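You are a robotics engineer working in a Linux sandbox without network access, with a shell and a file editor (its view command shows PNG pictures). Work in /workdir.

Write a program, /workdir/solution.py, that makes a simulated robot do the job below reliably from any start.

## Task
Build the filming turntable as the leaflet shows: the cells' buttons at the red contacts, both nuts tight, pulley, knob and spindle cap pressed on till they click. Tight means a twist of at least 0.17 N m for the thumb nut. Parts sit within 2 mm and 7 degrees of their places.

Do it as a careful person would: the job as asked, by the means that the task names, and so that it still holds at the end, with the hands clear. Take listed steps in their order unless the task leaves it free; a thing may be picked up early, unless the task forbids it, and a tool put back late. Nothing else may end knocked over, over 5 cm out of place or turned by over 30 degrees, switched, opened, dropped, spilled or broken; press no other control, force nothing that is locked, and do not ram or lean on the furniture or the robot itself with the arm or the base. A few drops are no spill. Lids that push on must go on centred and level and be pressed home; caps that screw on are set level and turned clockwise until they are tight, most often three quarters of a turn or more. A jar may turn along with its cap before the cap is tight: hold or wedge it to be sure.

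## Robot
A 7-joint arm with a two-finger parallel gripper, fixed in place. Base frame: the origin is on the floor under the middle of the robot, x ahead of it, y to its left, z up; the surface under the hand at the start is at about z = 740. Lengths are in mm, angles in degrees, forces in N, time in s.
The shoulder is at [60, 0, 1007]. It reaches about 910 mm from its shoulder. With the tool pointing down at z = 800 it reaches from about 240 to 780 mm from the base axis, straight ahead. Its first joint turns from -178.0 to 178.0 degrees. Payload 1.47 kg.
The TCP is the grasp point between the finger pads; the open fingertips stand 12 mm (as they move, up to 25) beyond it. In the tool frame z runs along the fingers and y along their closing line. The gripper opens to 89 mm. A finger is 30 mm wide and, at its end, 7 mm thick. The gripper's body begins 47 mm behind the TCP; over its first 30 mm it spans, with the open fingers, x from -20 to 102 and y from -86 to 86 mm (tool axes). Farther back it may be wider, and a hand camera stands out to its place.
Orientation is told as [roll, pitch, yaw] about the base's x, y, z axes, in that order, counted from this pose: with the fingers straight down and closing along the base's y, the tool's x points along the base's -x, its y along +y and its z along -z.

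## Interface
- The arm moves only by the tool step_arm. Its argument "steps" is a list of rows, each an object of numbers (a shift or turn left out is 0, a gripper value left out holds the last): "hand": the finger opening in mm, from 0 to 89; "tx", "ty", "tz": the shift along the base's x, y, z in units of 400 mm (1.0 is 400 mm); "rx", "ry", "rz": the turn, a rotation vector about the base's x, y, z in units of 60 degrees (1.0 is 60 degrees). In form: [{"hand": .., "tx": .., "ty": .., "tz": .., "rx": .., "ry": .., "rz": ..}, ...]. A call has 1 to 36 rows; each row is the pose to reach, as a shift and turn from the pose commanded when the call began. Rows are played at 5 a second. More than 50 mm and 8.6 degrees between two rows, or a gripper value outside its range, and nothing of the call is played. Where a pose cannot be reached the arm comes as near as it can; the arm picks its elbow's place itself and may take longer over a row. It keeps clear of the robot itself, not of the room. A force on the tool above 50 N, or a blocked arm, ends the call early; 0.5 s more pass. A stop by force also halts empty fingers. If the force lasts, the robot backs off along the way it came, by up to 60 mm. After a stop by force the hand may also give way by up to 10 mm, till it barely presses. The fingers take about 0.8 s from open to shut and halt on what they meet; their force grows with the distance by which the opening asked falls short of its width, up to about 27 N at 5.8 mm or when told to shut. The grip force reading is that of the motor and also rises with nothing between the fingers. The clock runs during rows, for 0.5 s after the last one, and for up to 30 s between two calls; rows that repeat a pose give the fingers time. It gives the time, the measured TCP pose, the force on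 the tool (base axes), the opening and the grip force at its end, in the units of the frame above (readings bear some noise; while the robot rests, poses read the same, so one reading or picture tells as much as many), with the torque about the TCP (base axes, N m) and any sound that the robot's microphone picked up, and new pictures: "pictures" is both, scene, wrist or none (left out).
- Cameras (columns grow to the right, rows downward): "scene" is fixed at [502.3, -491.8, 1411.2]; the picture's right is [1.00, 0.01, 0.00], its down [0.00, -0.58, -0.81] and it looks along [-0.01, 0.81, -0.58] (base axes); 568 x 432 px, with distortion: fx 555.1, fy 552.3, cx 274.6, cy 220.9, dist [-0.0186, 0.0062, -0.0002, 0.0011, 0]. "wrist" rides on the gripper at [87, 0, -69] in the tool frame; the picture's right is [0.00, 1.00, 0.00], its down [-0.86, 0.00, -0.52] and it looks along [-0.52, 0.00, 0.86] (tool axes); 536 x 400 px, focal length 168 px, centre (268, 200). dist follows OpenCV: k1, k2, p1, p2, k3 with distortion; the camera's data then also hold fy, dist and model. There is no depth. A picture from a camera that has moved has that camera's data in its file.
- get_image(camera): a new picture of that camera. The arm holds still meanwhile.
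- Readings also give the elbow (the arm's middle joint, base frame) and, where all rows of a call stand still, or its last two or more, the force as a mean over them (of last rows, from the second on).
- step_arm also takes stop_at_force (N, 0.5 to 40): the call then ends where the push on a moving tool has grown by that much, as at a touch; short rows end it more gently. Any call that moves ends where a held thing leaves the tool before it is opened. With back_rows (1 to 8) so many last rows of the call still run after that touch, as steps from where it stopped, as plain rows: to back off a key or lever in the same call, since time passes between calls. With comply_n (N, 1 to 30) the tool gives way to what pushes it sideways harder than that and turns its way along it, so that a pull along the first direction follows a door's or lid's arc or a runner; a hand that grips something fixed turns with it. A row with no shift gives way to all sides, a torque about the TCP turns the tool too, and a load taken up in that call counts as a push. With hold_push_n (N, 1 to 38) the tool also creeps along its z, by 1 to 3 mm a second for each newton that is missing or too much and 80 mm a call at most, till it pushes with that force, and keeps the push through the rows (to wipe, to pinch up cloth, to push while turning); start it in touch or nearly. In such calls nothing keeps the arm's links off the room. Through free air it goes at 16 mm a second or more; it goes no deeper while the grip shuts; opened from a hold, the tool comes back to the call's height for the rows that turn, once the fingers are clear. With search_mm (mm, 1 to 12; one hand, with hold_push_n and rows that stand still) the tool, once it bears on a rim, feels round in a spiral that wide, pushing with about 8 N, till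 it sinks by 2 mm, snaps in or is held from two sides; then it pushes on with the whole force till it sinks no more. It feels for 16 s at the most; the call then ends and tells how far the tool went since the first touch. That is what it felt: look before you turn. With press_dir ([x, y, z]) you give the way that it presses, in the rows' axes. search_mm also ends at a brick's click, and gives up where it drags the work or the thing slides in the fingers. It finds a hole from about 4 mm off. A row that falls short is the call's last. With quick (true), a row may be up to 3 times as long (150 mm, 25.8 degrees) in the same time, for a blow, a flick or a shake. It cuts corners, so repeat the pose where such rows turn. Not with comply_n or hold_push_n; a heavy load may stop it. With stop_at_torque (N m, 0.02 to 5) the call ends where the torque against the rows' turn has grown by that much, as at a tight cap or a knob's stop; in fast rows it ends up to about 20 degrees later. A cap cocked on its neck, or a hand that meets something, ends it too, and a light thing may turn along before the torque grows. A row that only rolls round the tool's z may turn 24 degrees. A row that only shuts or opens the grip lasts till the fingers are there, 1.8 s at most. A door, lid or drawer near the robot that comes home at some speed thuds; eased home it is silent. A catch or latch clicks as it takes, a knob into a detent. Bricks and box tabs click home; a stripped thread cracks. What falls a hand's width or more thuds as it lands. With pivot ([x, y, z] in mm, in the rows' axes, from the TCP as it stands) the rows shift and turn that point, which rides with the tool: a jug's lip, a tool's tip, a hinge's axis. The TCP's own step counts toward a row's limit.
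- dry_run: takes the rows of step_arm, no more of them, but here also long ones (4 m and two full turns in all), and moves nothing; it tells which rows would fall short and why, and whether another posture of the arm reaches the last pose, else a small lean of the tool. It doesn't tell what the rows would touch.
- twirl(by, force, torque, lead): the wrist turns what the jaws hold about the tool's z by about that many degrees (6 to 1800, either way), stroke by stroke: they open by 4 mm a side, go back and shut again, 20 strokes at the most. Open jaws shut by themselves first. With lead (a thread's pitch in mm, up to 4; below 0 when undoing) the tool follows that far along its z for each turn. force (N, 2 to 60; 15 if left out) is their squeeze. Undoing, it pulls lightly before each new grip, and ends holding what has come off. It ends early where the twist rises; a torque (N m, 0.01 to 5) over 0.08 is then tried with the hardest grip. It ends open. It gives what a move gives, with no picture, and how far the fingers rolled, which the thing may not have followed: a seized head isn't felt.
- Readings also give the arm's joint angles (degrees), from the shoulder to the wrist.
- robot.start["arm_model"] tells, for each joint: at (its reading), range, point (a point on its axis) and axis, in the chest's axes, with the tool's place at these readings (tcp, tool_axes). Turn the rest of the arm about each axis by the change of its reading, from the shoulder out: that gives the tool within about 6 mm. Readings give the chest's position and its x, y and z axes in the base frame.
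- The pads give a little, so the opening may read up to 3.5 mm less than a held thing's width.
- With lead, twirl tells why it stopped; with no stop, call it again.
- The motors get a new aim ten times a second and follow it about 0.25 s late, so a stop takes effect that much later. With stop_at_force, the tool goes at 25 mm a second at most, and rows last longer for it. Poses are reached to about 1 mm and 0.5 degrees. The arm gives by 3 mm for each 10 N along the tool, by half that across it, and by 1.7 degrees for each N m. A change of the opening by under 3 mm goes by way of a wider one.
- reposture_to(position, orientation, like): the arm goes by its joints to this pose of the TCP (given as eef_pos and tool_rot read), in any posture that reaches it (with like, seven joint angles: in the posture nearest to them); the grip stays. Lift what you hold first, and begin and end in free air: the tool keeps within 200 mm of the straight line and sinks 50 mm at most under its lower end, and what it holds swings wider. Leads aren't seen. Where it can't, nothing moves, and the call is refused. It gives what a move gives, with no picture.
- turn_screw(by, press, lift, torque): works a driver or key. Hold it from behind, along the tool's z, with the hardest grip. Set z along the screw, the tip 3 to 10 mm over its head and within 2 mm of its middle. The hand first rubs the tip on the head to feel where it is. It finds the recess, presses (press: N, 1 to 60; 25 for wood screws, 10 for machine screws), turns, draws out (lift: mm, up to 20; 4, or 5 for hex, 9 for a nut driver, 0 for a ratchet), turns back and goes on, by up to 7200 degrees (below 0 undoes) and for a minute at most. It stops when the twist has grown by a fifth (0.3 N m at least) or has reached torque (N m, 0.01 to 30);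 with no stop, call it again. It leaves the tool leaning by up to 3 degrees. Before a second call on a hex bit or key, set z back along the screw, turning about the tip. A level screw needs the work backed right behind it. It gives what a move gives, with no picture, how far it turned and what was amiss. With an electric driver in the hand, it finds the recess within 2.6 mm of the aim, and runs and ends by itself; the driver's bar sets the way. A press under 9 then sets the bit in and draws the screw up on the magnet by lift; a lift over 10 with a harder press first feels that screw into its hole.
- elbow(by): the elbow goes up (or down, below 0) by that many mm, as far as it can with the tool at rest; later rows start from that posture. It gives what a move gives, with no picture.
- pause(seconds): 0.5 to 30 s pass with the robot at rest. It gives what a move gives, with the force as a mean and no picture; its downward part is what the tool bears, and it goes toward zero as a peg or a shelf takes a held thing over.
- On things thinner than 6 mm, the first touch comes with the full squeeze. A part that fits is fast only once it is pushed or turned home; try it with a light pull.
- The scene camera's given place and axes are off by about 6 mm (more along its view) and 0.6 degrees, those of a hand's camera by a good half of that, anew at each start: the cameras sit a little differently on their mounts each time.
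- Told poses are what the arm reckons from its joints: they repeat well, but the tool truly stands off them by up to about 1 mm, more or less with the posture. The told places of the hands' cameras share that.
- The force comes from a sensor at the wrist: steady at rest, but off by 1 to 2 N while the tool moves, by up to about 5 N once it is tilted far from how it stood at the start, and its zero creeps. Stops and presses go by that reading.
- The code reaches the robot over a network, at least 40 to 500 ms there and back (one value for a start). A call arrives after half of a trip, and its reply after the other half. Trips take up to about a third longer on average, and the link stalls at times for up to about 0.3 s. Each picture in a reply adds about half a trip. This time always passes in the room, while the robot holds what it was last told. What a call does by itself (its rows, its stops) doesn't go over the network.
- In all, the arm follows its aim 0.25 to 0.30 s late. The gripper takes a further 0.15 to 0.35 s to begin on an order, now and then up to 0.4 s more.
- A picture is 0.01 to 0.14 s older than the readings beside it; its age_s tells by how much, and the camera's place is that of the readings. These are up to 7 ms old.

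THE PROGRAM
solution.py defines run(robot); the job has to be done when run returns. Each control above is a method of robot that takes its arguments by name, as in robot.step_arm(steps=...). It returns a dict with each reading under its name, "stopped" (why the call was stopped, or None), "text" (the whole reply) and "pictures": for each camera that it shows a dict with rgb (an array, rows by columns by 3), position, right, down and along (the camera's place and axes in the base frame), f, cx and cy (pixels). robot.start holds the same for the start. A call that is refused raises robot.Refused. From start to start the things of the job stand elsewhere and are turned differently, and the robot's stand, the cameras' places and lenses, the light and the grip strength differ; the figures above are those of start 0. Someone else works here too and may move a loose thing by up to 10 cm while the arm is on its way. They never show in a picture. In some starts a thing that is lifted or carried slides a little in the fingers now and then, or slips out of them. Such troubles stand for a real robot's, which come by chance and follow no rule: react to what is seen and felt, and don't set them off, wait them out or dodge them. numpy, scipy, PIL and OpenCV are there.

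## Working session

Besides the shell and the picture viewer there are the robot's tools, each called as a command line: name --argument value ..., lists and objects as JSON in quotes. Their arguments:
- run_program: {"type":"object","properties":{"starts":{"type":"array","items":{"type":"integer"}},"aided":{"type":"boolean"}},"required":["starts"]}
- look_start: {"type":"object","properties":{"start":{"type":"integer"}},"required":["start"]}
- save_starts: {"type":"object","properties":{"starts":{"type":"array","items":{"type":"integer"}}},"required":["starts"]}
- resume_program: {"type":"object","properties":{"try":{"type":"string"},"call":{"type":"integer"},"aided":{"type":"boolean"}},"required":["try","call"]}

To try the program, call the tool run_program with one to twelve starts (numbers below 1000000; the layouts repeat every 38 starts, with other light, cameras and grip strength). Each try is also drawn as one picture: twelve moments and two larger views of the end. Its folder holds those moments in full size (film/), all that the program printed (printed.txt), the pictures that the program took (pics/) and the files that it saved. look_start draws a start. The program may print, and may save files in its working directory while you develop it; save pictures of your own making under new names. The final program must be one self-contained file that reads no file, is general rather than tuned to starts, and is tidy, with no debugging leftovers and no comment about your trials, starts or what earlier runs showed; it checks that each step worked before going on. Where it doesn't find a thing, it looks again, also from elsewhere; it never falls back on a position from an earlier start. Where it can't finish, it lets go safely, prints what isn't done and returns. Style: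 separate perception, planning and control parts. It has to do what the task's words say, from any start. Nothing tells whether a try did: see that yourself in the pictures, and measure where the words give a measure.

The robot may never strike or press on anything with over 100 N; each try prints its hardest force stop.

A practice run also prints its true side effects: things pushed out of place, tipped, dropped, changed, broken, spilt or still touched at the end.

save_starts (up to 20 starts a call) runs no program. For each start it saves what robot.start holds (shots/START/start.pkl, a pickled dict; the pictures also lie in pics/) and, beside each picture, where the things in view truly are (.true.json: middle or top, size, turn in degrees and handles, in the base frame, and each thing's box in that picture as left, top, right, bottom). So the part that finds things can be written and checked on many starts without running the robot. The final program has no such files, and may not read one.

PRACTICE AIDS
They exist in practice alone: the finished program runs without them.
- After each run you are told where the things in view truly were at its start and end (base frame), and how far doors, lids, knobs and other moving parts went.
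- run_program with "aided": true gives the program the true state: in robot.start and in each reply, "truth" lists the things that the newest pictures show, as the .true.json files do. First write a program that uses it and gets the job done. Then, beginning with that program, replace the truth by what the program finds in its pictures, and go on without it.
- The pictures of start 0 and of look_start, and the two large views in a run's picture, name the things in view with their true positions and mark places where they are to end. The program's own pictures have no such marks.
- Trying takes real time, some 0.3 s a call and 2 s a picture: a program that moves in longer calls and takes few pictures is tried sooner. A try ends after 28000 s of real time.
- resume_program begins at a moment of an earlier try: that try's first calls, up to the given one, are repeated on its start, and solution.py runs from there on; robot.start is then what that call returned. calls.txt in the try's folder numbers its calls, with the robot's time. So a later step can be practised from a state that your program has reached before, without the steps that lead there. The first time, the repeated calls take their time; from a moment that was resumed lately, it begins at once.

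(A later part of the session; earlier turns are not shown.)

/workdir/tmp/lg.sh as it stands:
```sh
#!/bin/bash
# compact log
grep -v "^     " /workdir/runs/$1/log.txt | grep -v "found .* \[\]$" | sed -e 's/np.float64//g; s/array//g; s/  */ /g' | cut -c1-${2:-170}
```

```bash
cd /workdir && sed -n 331,620p src/h_job.py
```

```text
            if thing not in bench.loose or self.stage(thing, views, spots):
                return
            hindrance = self.hindrance(thing, spots[0], False) if spots and depth else None
            if not hindrance:
                break
            self.move_aside(hindrance, depth - 1)
        if thing.score < 0.45:
            bench.loose.remove(thing)
            bench.refuted.append(thing)
        raise Trouble(f'the {thing.kind.name} cannot be taken where it lies')

    def better_staged(self, thing, goal, cost):
        """The free spots from which a thing would be much easier to fit than at that cost."""
        others = self.bench.things(thing)
        spots = self.spots_for(thing.kind, thing.position)[:3] if cost > AWKWARD and thing.kind is not CELL else []
        plans = [plan_transfer(Thing(thing.kind, spot), goal, others, self.bench.table) for spot in spots]
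        return [spot for spot, plan in zip(spots, plans) if plan and plan.cost < cost - 4]

    def burdens(self, thing):
        """The loose things that lie on a thing."""
        relief = Relief([thing], 0.0, thing.position, 160.0)
        return [other for other in self.bench.loose if other is not thing and other.position[2] > thing.position[2] + 2
                and relief.gap(other.pose[None], other.kind.edges[:, 0], 0.0)[0] < 8]

    def hindrance(self, thing, goal, exact):
        """The loose thing that has to go first for a thing to be taken to a goal, or None if that would not help."""
        bench = self.bench
        burdens = self.burdens(thing)
        if burdens:
            return burdens[0]
        near = sorted((other for other in bench.loose if other is not thing),
                      key=lambda other: min(apart(other.pose, thing.pose), apart(other.pose, goal)) - other.kind.radius)[:4]
        for gone in [[other] for other in near] + [near]:
            if plan_transfer(thing, goal, [other for other in bench.things(thing) if other not in gone], bench.table, exact):
                return gone[0]
        return None

    def draw_in(self, cover, goal):
        """Slides the cover along the tray's rails toward the robot, till it can be gripped."""
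        arm, bench = self.arm, self.bench
        hook = plan_hook(cover, bench.things(cover), bench.table)
        if not hook:
            raise Trouble('the cover is out of reach')
        tool, way = hook
        fixed = [thing for thing in bench.things() if thing not in bench.loose]
        plans = {by: plan_transfer(Thing(COVER, moved(cover.pose, way * by)), goal, fixed, bench.table) for by in range(16, 65, 8)}
        by = min(plans, key=lambda each: plans[each].cost if plans[each] else 100 - each / 10)
        log('  draw', {k: p and round(p.cost, 1) for k, p in plans.items()})  #DEV
        swept = Relief([Thing(COVER, moved(cover.pose, way * step)) for step in (0, by / 2, by + 5)], 0.0, cover.position)
        for other in bench.loose:
            tall = other.kind.edges[apply(other.pose, other.kind.edges[:, 0])[:, 2] > cover.position[2] - 0.5, 0]
            if other is not cover and len(tall) and swept.gap(other.pose[None], tall, 3.0)[0] < 50:
                return self.move_aside(other)
        bench.hover(tool, 25, HOOK_WIDTH)
        if arm.feel(tool, 4, 2.0):
            raise Trouble('the fingers met something behind the cover')
        blocked = arm.feel(moved(tool, way * (by + 4)), 7, 2.5)
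        drawn = (arm.pose[:3, 3] - tool[:3, 3]) @ way - 4
        arm.follow([moved(arm.aim, -3 * way)])
        arm.rise(30)
        cover.pose, self.drawn = moved(cover.pose, way * max(drawn, 0)), drawn > by / 2
        if blocked:
            raise Trouble('the cover caught on something')

    # Fitting

    def insert(self, seat, goal):
        """Lowers the load onto its seat; `goal` is the tool's pose when it is home."""
        arm, kind = self.arm, seat.kind
        stop = {NUT: NUT_TRAVEL, BALL: BALL_FALL}.get(kind, 0.0)
        end = raised(goal, stop if kind is BALL else -7)

        def height():
            return arm.pose[2, 3] - goal[2, 3]

        def home(tolerance):
            log('  depth', self.bench.base.pose[:3, :3].T @ (arm.pose[:3, 3] - goal[:3, 3]), arm.sounds)  #DEV
            self.check_load()
            if kind in SNAPPING:
                return arm.sounds[-1:] in (['snap'], ['click'])
            return height() < stop + tolerance or first_touch - height() > 0.75 * (seat.entry - stop) > 0

        arm.sounds.clear()
        if arm.feel(raised(goal, seat.entry + 5), 5, 4.0) and height() > seat.entry + 12:
            raise Trouble(f'the {kind.name} met something above its seat')
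        arm.feel(end, 5, 1.2)
        first_touch = height()
        if kind in SNAPPING and not home(0) and height() < seat.entry - 3:
            arm.feel(end, 12, 1.0)
        searches = [(11, 3), (16, 5)]
        while not home((0.9 if kind is NUT else 2.2) + 0.7 * (len(searches) < 2)):
            if not searches:
                raise Trouble(f'the {kind.name} does not go home')
            arm.search(*searches.pop(0))
        if kind in SNAPPING:
            arm.feel(raised(arm.aim, -5), 6, 0.8)
            home(0)  #DEV

    def screw(self, seat):
        """Turns the nut down stroke by stroke with a light grip, then tightens it with a hard one."""
        arm, bench = self.arm, self.bench
        start, axis = arm.pose, (arm.pose @ self.load.pose)[:3, 3]
        soft, wide = self.gripped[1] - 2.5, self.gripped[1] + RELEASE_SPARE + 0.5
        first, last = plan_stroke(raised(start, -NUT_TRAVEL), axis, 25, bench.things(), bench.table)
        pace = 20.0 if tilt_of(start) < 3 else 8.0
        log('  strokes', first, last, pace)  #DEV
        total = angle = 0.0

        def reading(near):
            return near + wrap(yaw_of(screwed(start, axis, near)) - yaw_of(arm.pose))

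        def stroke(to, step):
            sunk = min(NUT_TRAVEL, NUT_LEAD * total / 360) + 0.8
            return [raised(screwed(start, axis, each), -sunk)
                    for each in np.linspace(angle, to, 2 + int(abs(to - angle) / step))[1:]]

        def regrip(at, hand):
            back = stroke(at, pace)
            arm.play([arm.aim] + back + back[-1:] * 3, [wide] * (len(back) + 3) + [hand], quick=True)
            return reading(at)

        def turn_to(to, step, torque):
            arm.play(stroke(to, step), stop_at_torque=torque, quick=step > 8)
            self.check_load()
            reached = reading((angle + to) / 2)
            log('  stroke', total, angle, reached, arm.torque[2], arm.force, (arm.stopped or '')[:40])  #DEV
            return total + reached - angle, reached

        firm = 0
        while firm < 2:
            if total > 360 * (NUT_TRAVEL / NUT_LEAD + 3):
                raise Trouble('the thumb nut does not get tight')
            total, angle = turn_to(last, pace, 0.1)
            if not arm.stopped:
                angle = regrip(first, soft)
                continue
            for firm in (1, 2):
                angle = regrip(min(angle, last - 52), 0)
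                total, angle = turn_to(angle + 52, 1.5, 0.24)
                if not arm.stopped:
                    firm, angle = 0, regrip(first, soft)
                    break
        if total < 360 * (NUT_TRAVEL / NUT_LEAD - 2) and (arm.pose @ self.load.pose)[2, 3] > (bench.base.pose @ seat.pose)[2, 3] + 2:
            log('  ?? tight early', total)  #DEV
            print('The thumb nut got tight sooner than expected')

    def verify(self, seat):
        """Looks whether a part that was felt to go home is there; if it is not, it counts as loose again."""
        bench, kind = self.bench, seat.kind
        for height in (135.0, 160.0):
            seen, off = bench.examine(seat, height)
            if seen.score > 0.6 * kind.least and off < 2.0:
                return
        if seen.score > kind.least and off > 2.5 and kind is not NUT:
            bench.loose.append(seen)
            self.astray = None
            self.move_aside(seen)
            raise Trouble(f'the {kind.name} was not seated')
        known = list(bench.loose)
        bench.look_round(kind, [seen.position])
        for thing in [thing for thing in bench.loose if thing not in known]:
            if apart(thing.pose, bench.base.pose @ seat.pose) < 4:
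                bench.loose.remove(thing)
            elif kind is not BALL or apart(thing.pose, seen.pose) < 60:
                raise Trouble(f'the {kind.name} lies beside its seat')

    def install(self, seat):
        """One attempt to fill a seat; says whether it did, or only made way for that."""
        arm, bench, kind = self.arm, self.bench, seat.kind
        thing, views = self.fetch(kind)
        goal = bench.base.pose @ raised(seat.pose, BALL_FALL * (kind is BALL))
        askew = tilt_of(thing.pose) > 3.5
        plan = None if askew or self.burdens(thing) else plan_transfer(thing, goal, bench.things(thing), bench.table)
        on_rails = kind is COVER and not askew and thing.position[2] > bench.table + 12 and not self.drawn
        if not plan or on_rails and plan.cost > AWKWARD:
            hindrance = None if plan or askew else self.hindrance(thing, goal, True)
            if on_rails and not hindrance:
                self.draw_in(thing, goal)
            else:
                self.move_aside(hindrance or thing)
            return False
        if self.stage(thing, views, self.better_staged(thing, goal, plan.cost)):
            return False
        log('  plan', plan.cost, stance(thing.pose @ plan.tool), stance(goal @ plan.turn @ plan.tool), inverse(plan.tool)[:3, 3], plan.width)  #DEV
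        self.pick(thing, plan, views)
        view = self.carry(bench.base.pose @ seat.pose @ plan.turn, seat.entry + 14)
        held = [Thing(kind, arm.pose @ self.load.pose)]
        if not bench.shows_base(view, held):
            higher = arm.follow(line(arm.aim, within_reach(raised(arm.aim, 60)), 15.0), look=True)
            if not bench.shows_base(higher, [Thing(kind, arm.pose @ self.load.pose)]):
                raise Trouble('the base is not where it was')
            view = self.carry(bench.base.pose @ seat.pose @ plan.turn, seat.entry + 14)
        bench.refit_base(bench.base_views + [view], held)
        self.insert(seat, bench.base.pose @ seat.pose @ plan.turn @ inverse(self.load.pose))
        if kind is NUT:
            self.screw(seat)
        self.release()
        self.verify(seat)
        bench.filled.append(seat)
        self.astray = None
        return True

    # Putting right

    def free_hand(self):
        """Backs off and sets down what the hand still holds."""
        arm, bench = self.arm, self.bench
        if self.load and not self.holding():
            arm.grip(self.gripped[1] + RELEASE_SPARE)
            self.load = None
        if arm.feel(within_reach(raised(arm.aim, 30)), 15, 4.0) and self.load:
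            self.release()
        if self.load:
            spots = self.spots_for(self.load.kind, arm.pose[:3, 3])
            goal = plan_put(self.load, self.gripped[1], spots, bench.things(), bench.table)
            if goal is None:
                raise Trouble(f'there is no room to set the {self.load.kind.name} down')
            self.put_down(goal)

    def recover(self, thoroughly):
        """Frees the hand after a mishap and looks for what it lost."""
        bench, here = self.bench, self.arm.pose[:3, 3]
        self.free_hand()
        if self.astray:
            (kind, there), self.astray = self.astray, None
            bench.refuted.clear()
            bench.look_round(kind, np.linspace(here, there, 1 + int(norm((there - here)[:2]) / 110 + 0.5)))
        if len(bench.ground):
            if not bench.shows_base(bench.look_at(bench.base.position + Z * 30, 170.0)[0]):
                bench.find_base_again()
            if thoroughly:
                bench.survey()

    def persist(self, step, *arguments):
        """Tries a step till it says that it is done."""
        mishaps, pending = 0, False
        for _ in range(12):
            try:
                if pending:
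                    self.recover(mishaps == 3)
                    pending = False
                if step(*arguments) is not False:
                    return
            except Trouble as trouble:
                print('Trying again:', trouble)
                log('!! trouble', trouble)  #DEV
                mishaps, pending = mishaps + 1, True
                if mishaps > 5:
                    break
        raise Trouble('the attempts are used up')

    def build(self):
        self.persist(self.arm.unwind)
        self.persist(self.bench.set_up)
        self.persist(self.bench.survey)
        self.assemble()

    def assemble(self):
        bench = self.bench
        for step in STEPS:
            for seat in sorted(step, key=lambda each: -stance(bench.base.pose @ each.pose)[0]):
                if seat not in bench.filled:
                    log('==', seat.kind.name, self.arm.reply['time'])  #DEV
                    dump(self)  #DEV
                    self.persist(self.install, seat)

    def withdraw(self):
        """Leaves the hand empty and well above the table."""
        try:
            self.free_hand()
            self.arm.rise(50)
        except Trouble as trouble:
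            print('Could not withdraw as planned:', trouble)


def run(robot):
    builder = Builder(robot)
    try:
        builder.build()
        print('The turntable is built.')
    except Trouble as trouble:
        left = [seat.kind.name for seat in SEATS if seat not in builder.bench.filled]
        print(f'Stopped, as {trouble}. Not fitted:', ', '.join(left))
    builder.withdraw()
```

```bash
cd /workdir && cat src/e_reach.py src/f_plan.py
```

```text
# ======================================================================================================================
# Planning: reach
# ======================================================================================================================

SHOULDER = np.array([60.0, 0.0, 1007.0])
ARM_SPAN = 644.5                     # shoulder to wrist, a little short of the stretched arm
WRIST_BACK, WRIST_ASIDE = 247.0, 76.0
NEAREST = 255.0                      # the robot's own body keeps the tool this far from its axis
TWIST_LIMIT = 155.0                  # of the last joint, counted from the camera facing away from the shoulder
FINGERS_DOWN = turn(Y * 180)


def azimuth(position):
    return heading(position - SHOULDER)


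def stance(pose):
    """A tool pose as numbers that can be blended: distance, azimuth, height, outward and sideways lean, twist."""
    position, along = pose[:3, 3], pose[:3, 2]
    bearing = azimuth(position)
    axis = unit(np.cross(-Z, along)) * np.degrees(np.arccos(np.clip(-along[2], -1, 1)))
    twist = wrap(yaw_of(turn(-axis) @ pose) - bearing)
    return np.array([norm((position - SHOULDER)[:2]), bearing, position[2],
                     -axis @ direction(bearing + 90), axis @ direction(bearing), twist])


def pose_of(distance, bearing, height, outward=0.0, sideways=0.0, twist=0.0):
    lean = turn(sideways * direction(bearing) - outward * direction(bearing + 90))
    position = SHOULDER * [1, 1, 0] + distance * direction(bearing) + Z * height
    return moved(lean @ turn(Z * (bearing + twist + 180)) @ FINGERS_DOWN, position)


def reachable(poses):
    """Which of these tool poses the arm reaches, short of its full stretch, its body and its last joint's ends."""
    along = poses[..., :3, 2]
    flange = poses[..., :3, 3] - WRIST_BACK * along - SHOULDER
    aside = unit(flange - (flange * along).sum(-1, keepdims=True) * along)
    twist = np.degrees(np.arccos(np.clip((aside * poses[..., :3, 0]).sum(-1), -1, 1)))
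    inner = np.min([norm((poses @ point)[..., :2]) for point in ((0, 0, 0, 1), (107, 0, -70, 1), (0, 0, -150, 1))], 0)
    return (norm(flange - WRIST_ASIDE * aside) < ARM_SPAN) & (twist < TWIST_LIMIT) & (inner > NEAREST)


def blend(start, end, step=30.0, angle=7.5):
    """Poses from one to another that swing round the shoulder and keep the last joint off its ends."""
    first, last = stance(start), stance(end)
    change = last - first
    change[1] = wrap(change[1])
    length = norm(np.array([change[0], np.radians(change[1]) * max(first[0], last[0]), change[2]]))
    turning = norm(change[3:5]) + abs(change[1] + change[5]) + np.radians(abs(change[1])) * norm(last[3:5])
    count = int(max(1, np.ceil(length / step), np.ceil(turning / angle)))
    return [pose_of(*(first + change * k / count)) for k in range(1, count)] + [end]


def line(start, end, step=30.0, angle=7.5):
    """Poses along the straight line from one to another."""
    way, swing = end[:3, 3] - start[:3, 3], turn_between(start, end)
    count = int(max(1, np.ceil(norm(way) / step), np.ceil(norm(swing) / angle)))
    return [frame((turn(swing * k / count) @ start)[:3, :3], start[:3, 3] + way * k / count)
            for k in range(1, count + 1)]


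# ======================================================================================================================
# Planning: clearance, grips, viewpoints and paths
# ======================================================================================================================

class Relief:
    """The heights of all things round a place. What is above them can be reached straight from above."""

    def __init__(self, things, floor, middle, half=260.0, cell=1.0):
        self.corner, self.cell = middle[:2] - half, cell
        size = int(2 * half / cell) + 1
        self.heights = np.full((size, size), floor, np.float32)
        for solid in solids_of(things):
            low = np.clip(self.index(solid.edges[:, 0].min(0)) - 1, 0, size)
            high = np.clip(self.index(solid.edges[:, 0].max(0)) + 2, 0, size)
            if len(solid.planes) and (high > low).all():
                cells = np.stack(np.meshgrid(*map(np.arange, low, high), 0, indexing='ij'), -1)[:, :, 0]
                bottom, top = solid.pierce(cells * cell + np.append(self.corner, 0), Z)
                part = self.heights[low[0]:high[0], low[1]:high[1]]
                part[:] = np.where(bottom < top, np.maximum(part, top), part)
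        self.widened = {}

    def index(self, points):
        return np.rint((points[..., :2] - self.corner) / self.cell).astype(int)

    def gap(self, poses, points, margin):
        """For each pose, the least height of its points over anything within the margin of them."""
        if margin not in self.widened:
            steps = np.arange(-int(margin / self.cell), int(margin / self.cell) + 1) * self.cell
            self.widened[margin] = cv2.dilate(self.heights, np.uint8(np.hypot(*np.meshgrid(steps, steps)) <= margin))
        gaps = [np.zeros(0)]
        for first in range(0, len(poses), 400):
            some = poses[first:first + 400]
            placed = points @ some[:, :3, :3].transpose(0, 2, 1) + some[:, None, :3, 3]
            cells = np.clip(self.index(placed), 0, len(self.heights) - 1)
            gaps.append((placed[..., 2] - self.widened[margin][cells[..., 0], cells[..., 1]]).min(1))
        return np.concatenate(gaps)


def twists(poses):
    """How far the camera is turned from facing away from the shoulder."""
    return np.abs(wrap(heading(poses[..., :3, 0]) - azimuth(poses[..., :3, 3])))


def raised(poses, by):
    return shift(z=by) @ poses


@dataclass
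class Grip:
    """A tool pose in a thing's frame, the width held and a cost that grows as the hold gets worse."""
    tool: np.ndarray
    width: float
    cost: float
    rank: int


@functools.cache
def grips(kind):
    """All the ways to hold a kind in which the pads cover enough of it and the fingers touch nothing else of it."""
    own = Relief([Thing(kind, np.eye(4))], -100.0, np.zeros(3), 110.0, 0.5)
    found = []
    for rank, hold in enumerate(HOLDS[kind]):
        band, tip = np.linspace(hold.low, hold.high, 21)[:, None] * Z, fingertip(hold.width)
        length = hold.high - hold.low
        depths = np.append(np.linspace(hold.least + 0.8, length + 2, 5), length + 4.5)
        tried = []
        for yaw, pitch, roll, slide, depth in itertools.product(
                hold.yaws, hold.pitches, hold.rolls, hold.slide, depths):
            sunk = depth + hold.width / 2 * np.sin(np.radians(abs(roll)))
            tool = (shift(z=hold.high) @ turn(Z * yaw) @ turn(X * roll) @ turn(Y * pitch) @ FINGERS_DOWN
                    @ shift(-slide, 0, sunk - tip))
            sides = [apply(inverse(tool), band + direction(yaw + 90.0) * side * hold.width / 2) for side in (-1, 1)]
            covered = min(np.mean((np.abs(side[:, 0]) < 13.5) & (side[:, 2] < tip - 0.5)) for side in sides)
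            if covered * length >= hold.least:
                cost = (3 * (1 - covered) + 0.15 * max(0, 12 - depth) + abs(pitch) / 8 + abs(roll) / 3 + abs(slide) / 10
                        + 3 * rank)
                tried.append(Grip(tool, hold.width, cost, rank))
        clear = own.gap(np.array([grip.tool for grip in tried]), finger_points(hold.width + 4.5), 0.5) > 0.9
        found += [grip for grip, fine in zip(tried, clear) if fine]
    return found


def own_turns(kind, any_yaw=False):
    """The turns that bring a kind onto itself; or all that keep it level."""
    yaws = range(0, 360, 15 if any_yaw else kind.symmetry or 15)
    axis, angles = {CELL: (X, range(-24, 25, 2)), BALL: (Y, range(-48, 49, 8))}.get(kind, (X, [0]))
    middle = shift(z=kind.height / 2)
    return np.array([middle @ turn(Z * yaw) @ turn(axis * angle) @ inverse(middle) for angle in angles for yaw in yaws])


def hand_costs(tools, widths, relief, spare):
    """What it costs to have the fingers at these poses, shut and open by the spare width; inf where they can't be."""
    costs = np.where(reachable(tools) & reachable(raised(tools, 25.0)), tilt_of(tools) / 12 + twists(tools) / 200, np.inf)
    for width in np.unique(widths):
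        fingers = np.concatenate([finger_points(width), finger_points(width + spare)])
        for points, margin, above, penalty in ((fingers, 1.0, 0.9, np.inf), (body_points(width + spare), 8.0, 4.0, np.inf),
                                               (fingers, 2.3, 0.9, 2.5), (fingers, 4.5, 0.9, 1.0), (fingers, 1.0, 1.9, 0.8)):
            some = np.flatnonzero(np.isfinite(costs) & (widths == width))
            costs[some[relief.gap(tools[some], points, margin) < above]] += penalty
    return costs


def best_tools(pose, turns, options, relief, spare, sweep=0):
    """For each grip, the cheapest tool pose that holds a thing so at this pose or a turn of it, and its cost.

    With a sweep, the hand must be able to go on clockwise through that many of the turns."""
    tools = pose @ turns[None] @ np.array([grip.tool for grip in options])[:, None]
    widths = np.repeat([grip.width for grip in options], len(turns))
    costs = hand_costs(tools.reshape(-1, 4, 4), widths, relief, spare).reshape(len(options), -1)
    costs = np.max([np.roll(costs, k, 1) for k in range(sweep + 1)], 0)
    return tools[np.arange(len(options)), costs.argmin(1)], costs.min(1)


PICK_SPARE, RELEASE_SPARE = 8.0, 4.5
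LEAST_STROKE = 75                    # the shortest stroke in which a nut is screwed on


@dataclass
class Transfer:
    """The tool's pose in a thing's frame, the width held and how the thing is turned in its goal's frame."""
    tool: np.ndarray
    width: float
    turn: np.ndarray
    cost: float


def plan_transfer(thing, goal, others, table, exact=True):
    """The best grip that suits both where a thing lies and its goal, or None.

    An exact transfer ends at a seat; any other leaves the thing level, turned any way."""
    kind = thing.kind
    here, there = Relief(others, table, thing.position), Relief(others, table, goal[:3, 3])
    options = sorted((grip for grip in grips(kind) if not (exact and kind is BOARD and grip.rank)),
                     key=lambda grip: grip.cost)
    sweep = LEAST_STROKE // 15 if exact and kind is NUT else 0
    best = None
    for first in range(0, len(options), 40):
        some = options[first:first + 40]
        if best and best.cost < some[0].cost + 1:
            break
        takes, take_costs = best_tools(thing.pose, own_turns(kind), some, here, PICK_SPARE)
        if np.isfinite(take_costs).any():
            puts, put_costs = best_tools(goal, own_turns(kind, not exact), some, there, RELEASE_SPARE, sweep)
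            costs = take_costs + put_costs + [grip.cost for grip in some]
            k = costs.argmin()
            if costs[k] < (best.cost if best else np.inf):
                tool = inverse(thing.pose) @ takes[k]
                best = Transfer(tool, some[k].width, inverse(goal) @ puts[k] @ inverse(tool), costs[k])
    return best


def plan_put(load, width, spots, things, table):
    """The pose of a held thing at the first of some spots where the hand can set it down, or None."""
    for spot in spots:
        tools, costs = best_tools(raised(spot, 6), own_turns(load.kind, True), [Grip(inverse(load.pose), width, 0, 0)],
                                  Relief(things, table, spot[:3, 3]), RELEASE_SPARE)
        if np.isfinite(costs[0]):
            return raised(tools[0] @ load.pose, -6)
    return None


def screwed(tool, axis, angle):
    """The tool's pose after a clockwise turn about the plumb line through a point."""
    return shift(*axis) @ turn(Z * -angle) @ shift(*-axis) @ tool


def plan_stroke(tool, axis, width, things, table):
    """The angles, from where the hand now holds a nut, between which it has room to turn it."""
    angles = np.arange(-165, 166, 15)
    tools = np.array([screwed(tool, axis, angle) for angle in angles])
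    free = np.isfinite(hand_costs(tools, np.full(len(tools), width), Relief(things, table, axis), RELEASE_SPARE))
    free &= np.abs(stance(tool)[5] - angles) < TWIST_LIMIT - 10
    runs = ndimage.label(free | ((angles >= 0) & (angles <= LEAST_STROKE)))[0]
    angles = angles[runs == runs[len(angles) // 2]]
    return max(angles[0], angles[-1] - 165), angles[-1]


HOOK_WIDTH = 78.0


def plan_hook(cover, others, table):
    """A tool pose with the open fingers' corners behind the cover's far edge and the way to draw it in, or None."""
    away = cover.pose[:3, 1] * np.sign(cover.pose[:3, 1] @ direction(azimuth(cover.position)))
    tools = []
    for lean, gap in itertools.product(range(8, 57, 4), (4, 6)):
        corner = cover.position + away * (27 + gap + 6 * np.tan(np.radians(lean))) - Z * 2
        tools.append(shift(*corner) @ turn(Z * heading(away)) @ turn(Y * (180 - lean)) @ turn(Z * 180)
                     @ shift(15, 0, -fingertip(HOOK_WIDTH)))
    tools = np.array(tools)
    costs = hand_costs(tools, np.full(len(tools), HOOK_WIDTH), Relief(others + [cover], table, cover.position), 0.0)
    return (tools[costs.argmin()], -away) if np.isfinite(costs.min()) else None


def free_spots(kind, things, ground, table, near):
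    """Poses on the bare table and in easy reach where a kind can wait, the best first."""
    relief = Relief(things, table, ground.mean(0), 600.0, 3.0)
    room = ndimage.distance_transform_edt(relief.heights < table + 1) * relief.cell - kind.radius
    hull = cv2.convexHull(ground[:, :2].astype(np.float32))
    spots = []
    for distance, bearing in itertools.product(range(330, 640, 15), np.arange(-50, 50, 2.0) + azimuth(ground.mean(0))):
        point = pose_of(distance, bearing, table)[:3, 3]
        if cv2.pointPolygonTest(hull, tuple(point[:2]), True) > kind.radius / 2 + 10:
            spare = room[tuple(np.clip(relief.index(point), 0, len(room) - 1))]
            if spare > 8:
                spots.append((norm(point - near) / 30 - min(spare, 40), shift(*point)))
    return [pose for _, pose in sorted(spots, key=lambda spot: spot[0])]


def within_reach(pose):
    """The pose, drawn in toward the shoulder as far as need be."""
    inward = -direction(azimuth(pose[:3, 3]))
    return next((moved(pose, inward * by) for by in range(0, 150, 3) if reachable(moved(pose, inward * by))), pose)


def safe_height(poses, things, table, width, load):
    """The height of the TCP at which hand and load clear all things, small unknown ones too, at all these poses."""
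    poses = np.array(poses)
    relief = Relief(things, table + 20, poses[:, :3, 3].mean(0), apart(poses[0], poses[-1]) / 2 + 450, 3.0)
    points = np.concatenate([finger_points(width)[::3], body_points(width), load])
    return (poses[:, 2, 3] + 11 - relief.gap(poses, points, 10.0)).max()


def route(start, end, things, table, width, load):
    """Poses from start to end: straight up, across above all things and straight down, with a rest at each corner."""
    height = max(safe_height([start] + blend(start, end, 8.0, 4.0), things, table, width, load), min(start[2, 3], end[2, 3]))
    first, last = (within_reach(raised(pose, max(0.0, height - pose[2, 3]))) for pose in (start, end))
    up = line(start, first, 20.0) + [first] if first[2, 3] > start[2, 3] + 1 else []
    down = [last] * 2 + line(last, end, 15.0) if last[2, 3] > end[2, 3] + 1 else [end]
    return up + [within_reach(pose) for pose in blend(first, last, 42.0)] + down


def viewpoint(target, things, table, camera, start, height, aside):
    """A free tool pose, not far from the start, from which the camera looks down on the target."""
    relief = Relief(things, table + 22, target, 400.0, 3.0)
    bearing = azimuth(target)
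    poses, costs = [], []
    for lean, twist, up, back in itertools.product((0, 12, 24, 36), range(-120, 121, 30), (0, 25, 55, 90), (0, 35, 70, 110)):
        tool = pose_of(0.0, bearing, 0.0, lean, 0.0, twist)
        eye = target - direction(bearing) * back + direction(bearing + 90) * aside + Z * (height + up)
        tool = moved(tool, eye - (tool @ camera)[:3, 3])
        x, y, z = apply(inverse(tool @ camera), target)
        if abs(x) < 0.9 * z and -0.7 * z < y < 0.05 * z:
            poses.append(tool)
            costs.append(up / 25 + back / 25 + lean / 30 + abs(twist - stance(start)[5]) / 150)
    poses = np.array(poses)
    fine = reachable(poses) & (relief.gap(poses, np.concatenate([finger_points(OPEN), body_points(OPEN)]), 9.0) > 8)
    if not fine.any():
        raise Trouble('there is no room to look at a place')
    return poses[np.argmin(np.where(fine, costs, np.inf))]
```

run_program --starts '[9,0,8,30,21,22]' --aided true

```text
start 9: the program ran to its end; ended at 348 s after 104 calls; force stops 0; side effects: none; picture: runs/017_start9/film.png
truly, at the start (base frame, mm): turntable base middle [537.0, 485.0, 773.0], turned -48.0 degrees; small motor middle [444.0, 302.0, 752.0], turned -49.0 degrees; idler wheel middle [487.0, 255.0, 747.0], turned 86.0 degrees; thrust bearing middle [389.0, 359.0, 744.0], turned 150.0 degrees; drive wheel middle [267.0, 502.0, 748.0], turned -108.0 degrees; steel ball middle [782.0, 206.0, 756.0], turned -124.0 degrees; steel ball middle [744.0, 92.0, 748.0], turned 30.0 degrees; steel ball middle [719.0, 433.0, 748.0], turned 175.0 degrees; steel ball middle [580.0, 283.0, 748.0], turned -147.0 degrees; cell cover middle [781.0, 300.0, 759.0], turned -44.0 degrees; control board middle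 [832.0, 241.0, 759.0], turned 52.0 degrees; turntable platter middle [392.0, 749.0, 747.0], turned 145.0 degrees; walnut riser middle [328.0, 585.0, 757.0], turned 73.0 degrees; drive pulley middle [455.0, 378.0, 746.0], turned -161.0 degrees; teal cell middle [675.0, 251.0, 757.0], turned -44.0 degrees; teal cell middle [736.0, 193.0, 757.0], turned -44.0 degrees
truly, at the end (base frame, mm): turntable base middle [537.0, 485.0, 773.0], turned -48.0 degrees; small motor middle [444.0, 302.0, 752.0], turned -49.0 degrees; idler wheel middle [487.0, 255.0, 747.0], turned 86.0 degrees; thrust bearing middle [389.0, 359.0, 744.0], turned 150.0 degrees; drive wheel middle [267.0, 502.0, 748.0], turned -108.0 degrees; steel ball middle [783.0, 206.0, 756.0], turned -124.0 degrees; steel ball middle [744.0, 92.0, 748.0], turned 30.0 degrees; steel ball middle [719.0, 433.0, 748.0], turned 175.0 degrees; steel ball middle [580.0, 283.0, 748.0], turned -147.0 degrees; cell cover middle [781.0, 300.0, 759.0], turned -44.0 degrees; control board middle [832.0, 241.0, 759.0], turned 52.0 degrees; turntable platter middle [392.0, 749.0, 747.0], turned 145.0 degrees; walnut riser middle [328.0, 585.0, 757.0], turned 73.0 degrees; drive pulley middle [455.0, 378.0, 746.0], turned -161.0 degrees; teal cell middle [624.0, 463.0, 763.0], turned -48.0 degrees; teal cell middle [741.0, 226.0, 757.0], turned -39.0 degrees
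Trying again: the arm was stopped in row 9: the held thing left the tool; the commanded pose is now the measured one
Trying again: the cell cannot be taken where it lies
Trying again: the cell cannot be taken where it lies
Trying again: the cell cannot be taken where it lies
Trying again: the cell cannot be taken where it lies
Trying again: the cell cannot be taken where it lies
Trying again: the cell cannot be taken where it lies
Stopped, as the attempts are used up. Not fitted: cell, cover, thumb nut, thumb nut, thrust bearing, control board, motor, knob, pulley, drive wheel, idler wheel, ball, ball, ball, ball, platter, spindle cap, riser

start 0: the program ran to its end; ended at 1231 s after 371 calls; force stops 0; side effects: none; picture: runs/017_start0/film.png
truly, at the start (base frame, mm): turntable base middle [541.0, 367.0, 773.0], turned -56.0 degrees; small motor middle [559.0, 100.0, 752.0], turned -29.0 degrees; idler wheel middle [401.0, 309.0, 747.0], turned -34.0 degrees; thrust bearing middle [233.0, 445.0, 744.0], turned -123.0 degrees; drive wheel middle [354.0, 466.0, 748.0], turned -34.0 degrees; steel ball middle [726.0, 363.0, 748.0], turned 30.0 degrees; steel ball middle [634.0, 52.0, 748.0], turned -95.0 degrees; steel ball middle [799.0, 129.0, 748.0], turned 152.0 degrees; steel ball middle [656.0, 90.0, 748.0], turned 13.0 degrees; cell cover middle [773.0, 249.0, 759.0], turned -45.0 degrees; control board middle [866.0, 241.0, 755.0], turned -25.0 degrees; turntable platter middle [371.0, 711.0, 747.0], turned -131.0 degrees; walnut riser middle [295.0, 540.0, 757.0], turned 164.0 degrees; drive pulley middle [487.0, 252.0, 746.0], turned -96.0 degrees; teal cell middle [667.0, 203.0, 757.0], turned -45.0 degrees; teal cell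 middle [726.0, 143.0, 757.0], turned -45.0 degrees
truly, at the end (base frame, mm): turntable base middle [539.0, 366.0, 773.0], turned -56.0 degrees; small motor middle [584.0, 124.0, 752.0], turned -46.0 degrees; idler wheel middle [401.0, 309.0, 747.0], turned -34.0 degrees; thrust bearing middle [510.0, 410.0, 762.0], turned -147.0 degrees; drive wheel middle [354.0, 466.0, 748.0], turned -34.0 degrees; steel ball middle [726.0, 363.0, 748.0], turned 30.0 degrees; steel ball middle [634.0, 52.0, 748.0], turned -95.0 degrees; steel ball middle [799.0, 129.0, 748.0], turned 152.0 degrees; steel ball middle [656.0, 90.0, 748.0], turned 13.0 degrees; cell cover middle [610.0, 325.0, 777.0], turned -56.0 degrees; control board middle [553.0, 278.0, 769.0], turned -55.0 degrees; turntable platter middle [371.0, 711.0, 747.0], turned -131.0 degrees; walnut riser middle [295.0, 540.0, 757.0], turned 164.0 degrees; drive pulley middle [487.0, 252.0, 746.0], turned -96.0 degrees; teal cell middle [597.0, 316.0, 763.0], turned -55.0 degrees; thumb nut middle [634.0, 287.0, 785.0], turned -12.0 degrees
Trying again: the control board does not go home
Trying again: the arm was stopped in row 8: the held thing left the tool; the commanded pose is now the measured one
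Trying again: the arm fell short of a pose
Trying again: the arm fell short of a pose
Trying again: the arm fell short of a pose
Trying again: the arm fell short of a pose
Trying again: the motor is not to be found
Stopped, as the attempts are used up. Not fitted: motor, knob, pulley, drive wheel, idler wheel, ball, ball, ball, ball, platter, spindle cap, riser

start 8: the program ran to its end; ended at 1443 s after 439 calls; force stops 0; side effects: none; picture: runs/017_start8/film.png
truly, at the start (base frame, mm): turntable base middle [491.0, 563.0, 773.0], turned -44.0 degrees; small motor middle [384.0, 399.0, 752.0], turned 117.0 degrees; idler wheel middle [390.0, 340.0, 747.0], turned -146.0 degrees; thrust bearing middle [284.0, 539.0, 744.0], turned 97.0 degrees; drive wheel middle [225.0, 589.0, 748.0], turned -46.0 degrees; steel ball middle [761.0, 271.0, 748.0], turned -26.0 degrees; steel ball middle [479.0, 286.0, 748.0], turned -55.0 degrees; steel ball middle [588.0, 149.0, 748.0], turned -178.0 degrees; steel ball middle [547.0, 223.0, 748.0], turned -27.0 degrees; cell cover middle [677.0, 388.0, 759.0], turned -41.0 degrees; control board middle [790.0, 406.0, 751.0], turned -49.0 degrees; turntable platter middle [285.0, 714.0, 747.0], turned -41.0 degrees; walnut riser middle [138.0, 656.0, 757.0], turned 82.0 degrees; drive pulley middle [490.0, 420.0, 746.0], turned 149.0 degrees; teal cell middle [575.0, 333.0, 757.0], turned -41.0 degrees; teal cell middle [639.0, 279.0, 757.0], turned -41.0 degrees
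truly, at the end (base frame, mm): turntable base middle [491.0, 562.0, 773.0], turned -44.0 degrees; small motor middle [498.0, 556.0, 762.0], turned 136.0 degrees; cell cover middle [568.0, 536.0, 777.0], turned -44.0 degrees; control board middle [522.0, 479.0, 769.0], turned -44.0 degrees; turntable platter middle [453.0, 599.0, 791.0], turned -50.0 degrees; walnut riser middle [453.0, 599.0, 806.0], turned 53.0 degrees; drive pulley middle [498.0, 556.0, 773.0], turned -120.0 degrees; teal cell middle [559.0, 525.0, 763.0], turned -44.0 degrees; thumb nut middle [537.0, 567.0, 785.0], turned 38.0 degrees; thumb nut middle [601.0, 506.0, 785.0], turned -22.0 degrees; speed knob middle [522.0, 479.0, 779.0], turned 38.0 degrees; turntable leaflet middle [626.0, 707.0, 873.0], turned -46.0 degrees; parts rest middle [633.0, 337.0, 748.0], turned -41.0 degrees
The turntable is built.

start 30: the program ran to its end; ended at 1301 s after 372 calls; force stops 0; side effects: none; picture: runs/017_start30/film.png
truly, at the start (base frame, mm): turntable base middle [604.0, 432.0, 773.0], turned -42.0 degrees; small motor middle [389.0, 379.0, 752.0], turned 100.0 degrees; idler wheel middle [302.0, 629.0, 747.0], turned -161.0 degrees; thrust bearing middle [481.0, 337.0, 744.0], turned -134.0 degrees; drive wheel middle [264.0, 496.0, 748.0], turned -142.0 degrees; steel ball middle [338.0, 353.0, 748.0], turned -132.0 degrees; steel ball middle [610.0, 226.0, 748.0], turned 138.0 degrees; steel ball middle [444.0, 284.0, 748.0], turned 54.0 degrees; steel ball middle [520.0, 354.0, 748.0], turned 63.0 degrees; cell cover middle [833.0, 273.0, 759.0], turned -46.0 degrees; control board middle [558.0, 266.0, 751.0], turned 17.0 degrees; turntable platter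 middle [451.0, 602.0, 747.0], turned -53.0 degrees; walnut riser middle [238.0, 590.0, 757.0], turned -13.0 degrees; drive pulley middle [419.0, 316.0, 746.0], turned -170.0 degrees; teal cell middle [726.0, 228.0, 757.0], turned -46.0 degrees; teal cell middle [784.0, 168.0, 757.0], turned -46.0 degrees
truly, at the end (base frame, mm): turntable base middle [604.0, 431.0, 773.0], turned -42.0 degrees; idler wheel middle [302.0, 629.0, 747.0], turned -161.0 degrees; turntable platter middle [451.0, 602.0, 747.0], turned -53.0 degrees; walnut riser middle [238.0, 590.0, 757.0], turned -13.0 degrees; speed knob middle [538.0, 191.0, 748.0], turned -16.0 degrees; boxed bit set middle [887.0, 17.0, 750.0], turned 42.0 degrees; boxed torch middle [972.0, 95.0, 753.0], turned 47.0 degrees; brown prize box inner wall middle [954.0, -35.0, 741.0], turned to 0.0 degrees (shut 90.0, open 0.0); wax tin middle [826.0, -51.0, 750.0], turned -33.0 degrees; brown prize box wall top middle [970.0, -51.0, 741.0], turned to 0.0 degrees (shut 90.0, open 0.0); brown prize box front wall middle [987.0, -68.0, 741.0], turned to -0.0 degrees (shut 90.0, open 0.0); brown prize box left front ear middle [1062.0, 9.0, 741.0], turned to -0.0 degrees (shut 90.0, open 0.0); brown prize box right front ear middle [910.0, -143.0, 741.0], turned to -0.0 degrees (shut 90.0, open 0.0); parts rest middle [784.0, 226.0, 748.0], turned -46.0 degrees; brown prize box middle [1056.0, -137.0, 741.0], turned -135.0 degrees; brown prize box left side middle [1132.0, -61.0, 741.0], turned to 0.0 degrees (shut 90.0, open 0.0)
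truly, parts that move: brown prize box inner wall turns from 90 (shut) to 0 (open) degrees: 0 at the start, 0 to 0 on the way, 0 at the end; brown prize box wall top turns from 90 (shut) to 0 (open) degrees: 0 at the start, 0 to 0 on the way, 0 at the end; brown prize box front wall turns from 90 (shut) to 0 (open) degrees: -0 at the start, -0 to -0 on the way, -0 at the end; brown prize box left front ear turns from 90 (shut) to 0 (open) degrees: -0 at the start, -0 to -0 on the way, -0 at the end; brown prize box right front ear turns from 90 (shut) to 0 (open) degrees: -0 at the start, -0 to -0 on the way, -0 at the end; brown prize box left side turns from 90 (shut) to 0 (open) degrees: 0 at the start, 0 to 0 on the way, 0 at the end
Trying again: the thumb nut is no longer where it was
Trying again: the thumb nut does not get tight
Trying again: the thumb nut cannot be taken where it lies
Trying again: the thumb nut cannot be taken where it lies
Trying again: the thumb nut cannot be taken where it lies
Trying again: the thumb nut cannot be taken where it lies
Stopped, as the attempts are used up. Not fitted: thumb nut, thrust bearing, control board, motor, knob, pulley, drive wheel, idler wheel, ball, ball, ball, ball, platter, spindle cap, riser

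start 21: the program ran to its end; ended at 1136 s after 370 calls; force stops 0; side effects: none; picture: runs/017_start21/film.png
truly, at the start (base frame, mm): turntable base middle [449.0, 527.0, 773.0], turned 136.0 degrees; small motor middle [556.0, 588.0, 752.0], turned 0.0 degrees; idler wheel middle [219.0, 592.0, 747.0], turned 61.0 degrees; thrust bearing middle [260.0, 566.0, 744.0], turned -48.0 degrees; drive wheel middle [194.0, 778.0, 748.0], turned 92.0 degrees; steel ball middle [564.0, 148.0, 748.0], turned -52.0 degrees; steel ball middle [697.0, 245.0, 748.0], turned -171.0 degrees; steel ball middle [664.0, 177.0, 748.0], turned -80.0 degrees; steel ball middle [499.0, 293.0, 748.0], turned 41.0 degrees; cell cover middle [702.0, 394.0, 759.0], turned -47.0 degrees; control board middle [588.0, 216.0, 751.0], turned -93.0 degrees; turntable platter middle [315.0, 711.0, 747.0], turned -45.0 degrees; walnut riser middle [135.0, 632.0, 757.0], turned 171.0 degrees; drive pulley middle [384.0, 424.0, 746.0], turned 165.0 degrees; teal cell middle [594.0, 351.0, 757.0], turned -47.0 degrees; teal cell middle [651.0, 289.0, 757.0], turned -47.0 degrees
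truly, at the end (base frame, mm): turntable base middle [449.0, 526.0, 773.0], turned 136.0 degrees; small motor middle [556.0, 588.0, 752.0], turned 0.0 degrees; idler wheel middle [273.0, 497.0, 747.0], turned 47.0 degrees; thrust bearing middle [260.0, 566.0, 744.0], turned -48.0 degrees; drive wheel middle [194.0, 778.0, 748.0], turned 92.0 degrees; steel ball middle [564.0, 148.0, 748.0], turned -52.0 degrees; steel ball middle [697.0, 245.0, 748.0], turned -171.0 degrees; steel ball middle [664.0, 177.0, 748.0], turned -80.0 degrees; steel ball middle [499.0, 293.0, 748.0], turned 41.0 degrees; cell cover middle [371.0, 553.0, 777.0], turned 136.0 degrees; control board middle [588.0, 216.0, 751.0], turned -93.0 degrees; turntable platter middle [315.0, 711.0, 747.0], turned -45.0 degrees; walnut riser middle [135.0, 632.0, 757.0], turned 171.0 degrees; drive pulley middle [384.0, 424.0, 746.0], turned 165.0 degrees; teal cell middle [361.0, 542.0, 764.0], turned 137.0 degrees; thumb nut middle [340.0, 583.0, 785.0], turned 95.0 degrees
Trying again: the cell does not go home
Trying again: the thumb nut is no longer where it was
Trying again: the thumb nut does not get tight
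Trying again: the thumb nut has left the fingers
Trying again: the thumb nut does not go home
Trying again: the thumb nut lies beside its seat
Trying again: the thumb nut is not to be found
Stopped, as the attempts are used up. Not fitted: thumb nut, thumb nut, thrust bearing, control board, motor, knob, pulley, drive wheel, idler wheel, ball, ball, ball, ball, platter, spindle cap, riser

start 22: the program ran to its end; ended at 847 s after 280 calls; force stops 0; side effects: none; picture: runs/017_start22/film.png
truly, at the start (base frame, mm): turntable base middle [411.0, 483.0, 773.0], turned -47.0 degrees; small motor middle [241.0, 369.0, 752.0], turned 150.0 degrees; idler wheel middle [128.0, 694.0, 747.0], turned 32.0 degrees; thrust bearing middle [215.0, 510.0, 744.0], turned -119.0 degrees; drive wheel middle [137.0, 530.0, 748.0], turned -56.0 degrees; steel ball middle [530.0, 90.0, 748.0], turned 4.0 degrees; steel ball middle [603.0, 415.0, 748.0], turned -147.0 degrees; steel ball middle [325.0, 393.0, 748.0], turned -119.0 degrees; steel ball middle [390.0, 338.0, 748.0], turned -50.0 degrees; cell cover middle [654.0, 305.0, 759.0], turned -41.0 degrees; control board middle [446.0, 179.0, 761.0], turned -61.0 degrees; turntable platter middle [253.0, 665.0, 747.0], turned -49.0 degrees; walnut riser middle [102.0, 617.0, 757.0], turned -127.0 degrees; drive pulley middle [305.0, 447.0, 746.0], turned 156.0 degrees; teal cell middle [551.0, 252.0, 757.0], turned -41.0 degrees; teal cell middle [614.0, 196.0, 757.0], turned -41.0 degrees
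truly, at the end (base frame, mm): turntable base middle [411.0, 482.0, 773.0], turned -48.0 degrees; small motor middle [241.0, 369.0, 752.0], turned 150.0 degrees; idler wheel middle [128.0, 694.0, 747.0], turned 32.0 degrees; thrust bearing middle [215.0, 510.0, 744.0], turned -119.0 degrees; drive wheel middle [137.0, 530.0, 748.0], turned -56.0 degrees; steel ball middle [530.0, 90.0, 748.0], turned 4.0 degrees; steel ball middle [603.0, 415.0, 748.0], turned -147.0 degrees; steel ball middle [325.0, 393.0, 748.0], turned -119.0 degrees; steel ball middle [390.0, 338.0, 748.0], turned -50.0 degrees; cell cover middle [486.0, 451.0, 777.0], turned 132.0 degrees; control board middle [447.0, 285.0, 751.0], turned 30.0 degrees; turntable platter middle [253.0, 665.0, 747.0], turned -49.0 degrees; walnut riser middle [102.0, 617.0, 757.0], turned -127.0 degrees; drive pulley middle [305.0, 447.0, 746.0], turned 156.0 degrees; teal cell middle [476.0, 440.0, 763.0], turned -48.0 degrees; thumb nut middle [457.0, 483.0, 785.0], turned -142.0 degrees
Trying again: the thumb nut does not get tight
Trying again: the thumb nut cannot be taken where it lies
Trying again: the arm fell short of a pose
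Trying again: the arm fell short of a pose
Trying again: the arm fell short of a pose
Trying again: the arm fell short of a pose
Trying again: the arm fell short of a pose
Stopped, as the attempts are used up. Not fitted: thumb nut, thrust bearing, control board, motor, knob, pulley, drive wheel, idler wheel, ball, ball, ball, ball, platter, spindle cap, riser
```

```bash
cd /workdir && tmp/lg.sh 017_start22 200 | grep -v "found\|seen " | tail -n +12 | head -90
```

```text
 depth [ 0.04 -0.15 6.4 ] []
 depth [-0.1 -0.16 0.2 ] ['snap']
 depth [-0.1 -0.16 0.2 ] ['snap']
 base [ 0.14 0.03 -0.13] -0.06 [0.62 0.71]
 examined [-0.02 -0.31 -0.04] 0.6 score 0.77 nominal 0.78
 TRUTH teal cell [ 0.89 -0.45 -0.22] yaw 0 tilt 11
== cell 142.7
 plan 5.01 [551.32 27.25 780.52 0. 0. -67.62] [603.07 46.83 786.01 11.97 -0.87 -94.16] [ 0. 0. 32.32] 18
 last look 0.81 0.77
 TRUTH teal cell [ 0.81 0.36 -0.22] yaw 0 tilt 11
 gripped [-0.19 0.24 -0.32] width 18.0 18
 slide 0.0 0 0.71 still [0.71] best 0.0 0 0.71
 TRUTH teal cell [ 0.89 0.85 -0.32] yaw 0 tilt 1
 TRUTH teal cell [ 1.22 22.4 -34.65] yaw 0 tilt 11
 shows base [0.63 0.54] [ 0.1 -0.27 0. ]
 base [-0.02 -0. -0.13] -0.02 [0.59 0.72 0.29]
 depth [-0.32 -0.06 6.1 ] []
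 depth [ 0.05 -0.54 0. ] ['snap']
 depth [ 0.05 -0.54 0. ] ['snap']
 base [-0.05 0.02 -0.19] 0.05 [0.63 0.75]
 examined [-0.16 0.89 -0.13] -0.4 score 0.78 nominal 0.79
 TRUTH teal cell [ 0.76 -0.88 -0.22] yaw 0 tilt 1
 TRUTH teal cell [ 0.98 28.85 -0.22] yaw 0 tilt 11
== cover 184.9
 plan 1.3 [668.13 27.29 774.36 0. 0. -68.6 ] [622.48 46.71 792.36 -0. -0. 86. ] [ 0. 0. 17.16] 54
 last look 0.95 0.93
 TRUTH cell cover [-0.99 0.84 -0.2 ] yaw -180 tilt 0
 gripped [ 0.12 -0.11 0.34] width 54.0 54
 slide 0.0 0 0.83 still [0.83] best 1.5 -2 0.9
 TRUTH cell cover [-0.04 0.39 -0.3 ] yaw -180 tilt 0
 shows base [0.7 0.95] [-0.12 -0. 0. ]
 base [ 0.11 -0.17 -0.05] -0.05 [0.67 0.76 0.65]
 depth [ 0.13 0.38 11.5 ] []
 depth [-0.13 -0.34 0.1 ] []
 base [-0.24 0.04 -0.2 ] 0.06 [0.67 0.73]
 examined [-0.82 0.4 0.59] 0.0 score 0.94 nominal 0.94
 TRUTH cell cover [ 0.14 0.22 -0.2 ] yaw -180 tilt 0
== thumb nut 227.0
 plan 0.52 [472.82 36.31 766.83 0. 0. -6.31] [626.92 50.72 805.83 0. 0. 37. ] [ 0. 0. 26.63] 25
 last look 0.93 0.86
 gripped [-0.25 0.24 -0.03] width 24.8 25
 slide 0.0 0 0.73 still [0.73] best 0.0 0 0.73
 shows base [0.66 0.93] [0.82 0.57 0. ]
 base [ 0.12 -0.13 -0.11] -0.05 [0.68 0.73 0.58]
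 depth [-0.18 0. 5.7 ] []
 strokes 0 165 20.0
 stroke 0.0 0.0 165.3 0.03 [-1. -4.5 -0.1] 
 stroke 165.3 -0.3 165.3 0.01 [ 0.2 -1.9 -0.4] 
 stroke 330.9 -0.2 165.5 0.02 [-0.2 -3.2 -0.5] 
 stroke 496.6 -0.2 165.5 0.03 [-1.5 -3.6 0.5] 
 stroke 662.3 -0.1 165.4 -0.01 [-0.2 -3.3 -0.6] 
 stroke 827.8 0.0 165.4 0.01 [ 0.2 -2.2 -0.4] 
 stroke 993.2 0.0 165.3 0.01 [-0.9 -4.1 0.4] 
 stroke 1158.5 -0.2 165.5 0.02 [-0.4 -4. -0.6] 
 stroke 1324.2 -0.1 165.3 0.0 [-1.1 -3.1 -0.1] 
 stroke 1489.6 -0.2 165.5 0.02 [-0.7 -3.7 0. ] 
 stroke 1655.3 0.2 164.8 -0.01 [-2.2 1. -0.7] 
 stroke 1819.9 -0.3 165.2 -0.02 [-3.8 -3.1 -0.6] 
 stroke 1985.4 -0.1 165.4 0.03 [-2.7 -3.1 -0.5] 
 stroke 2150.9 -0.1 165.3 0.01 [-2.7 -2.1 -0.5] 
 stroke 2316.3 -0.2 165.0 0.0 [-1.8 -1.9 -0.5] 
 stroke 2481.5 0.0 164.9 -0.02 [-2.4 -2. -0.1] 
 stroke 2646.4 -0.3 164.9 -0.05 [-1.9 -0.4 -0.6] 
 stroke 2811.6 -0.2 165.2 -0.03 [-2.7 -2.7 0.1] 
 stroke 2977.0 -0.4 165.2 0.03 [-1.3 0.3 -0.4] 
 stroke 3142.6 -0.2 165.1 0.04 [-1.9 -2.6 0. ] 
!! trouble the thumb nut does not get tight
 resync 4.86
 shows base [0.77 0.93] [-0.08 -1.24 0. ]
 move aside control board
 stage 5.03 [418.89 24.09 777.52 22.15 9.19 -86.75] [446.33 284.87 740.2 ] [-4. -0. 30.25] 17
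 last look 0.78 0.77
 TRUTH control board [ 0.94 -0.16 0.78] yaw 0 tilt 24
 gripped [ 0.05 -0.37 0.28] width 17.2 17
 slide 0.0 0 0.63 still [0.63] best 0.75 -2 0.65
 TRUTH control board [ 0.55 -0.15 0.73] yaw 0 tilt 1
 plan 0.51 [442.53 26.8 766.83 0. 0. 3.2 ] [626.86 50.7 805.83 0. 0. 36.97] [ 0. 0. 26.63] 25
 last look 0.93 0.85
 gripped [ 0.14 0.42 -0.03] width 24.8 25
 slide 0.0 0 0.69 still [0.69] best 0.0 0 0.69
 shows base [0.62 0.94] [ 0.53 -0.51 0. ]
 base [ 0.07 -0.08 0.05] 0.02 [0.65 0.73 0.59]
 depth [-0.34 0.21 13. ] []
 depth [ 0.17 -0.12 10.6 ] []
 strokes 0 165 20.0
 stroke 0.0 0.0 165.4 0.02 [-0.5 -1.1 1.7] 
 stroke 165.4 0.2 165.1 0.0 [-1. -0.2 0.9] 
 stroke 330.3 -0.3 165.1 0.03 [-1.9 -1.7 -0.9] 
 stroke 495.7 -0.2 165.1 -0.05 [-1.9 -0.4 -0.9] 
 stroke 661.0 -0.3 165.1 -0.03 [-1.7 0.3 -1. ] 
```

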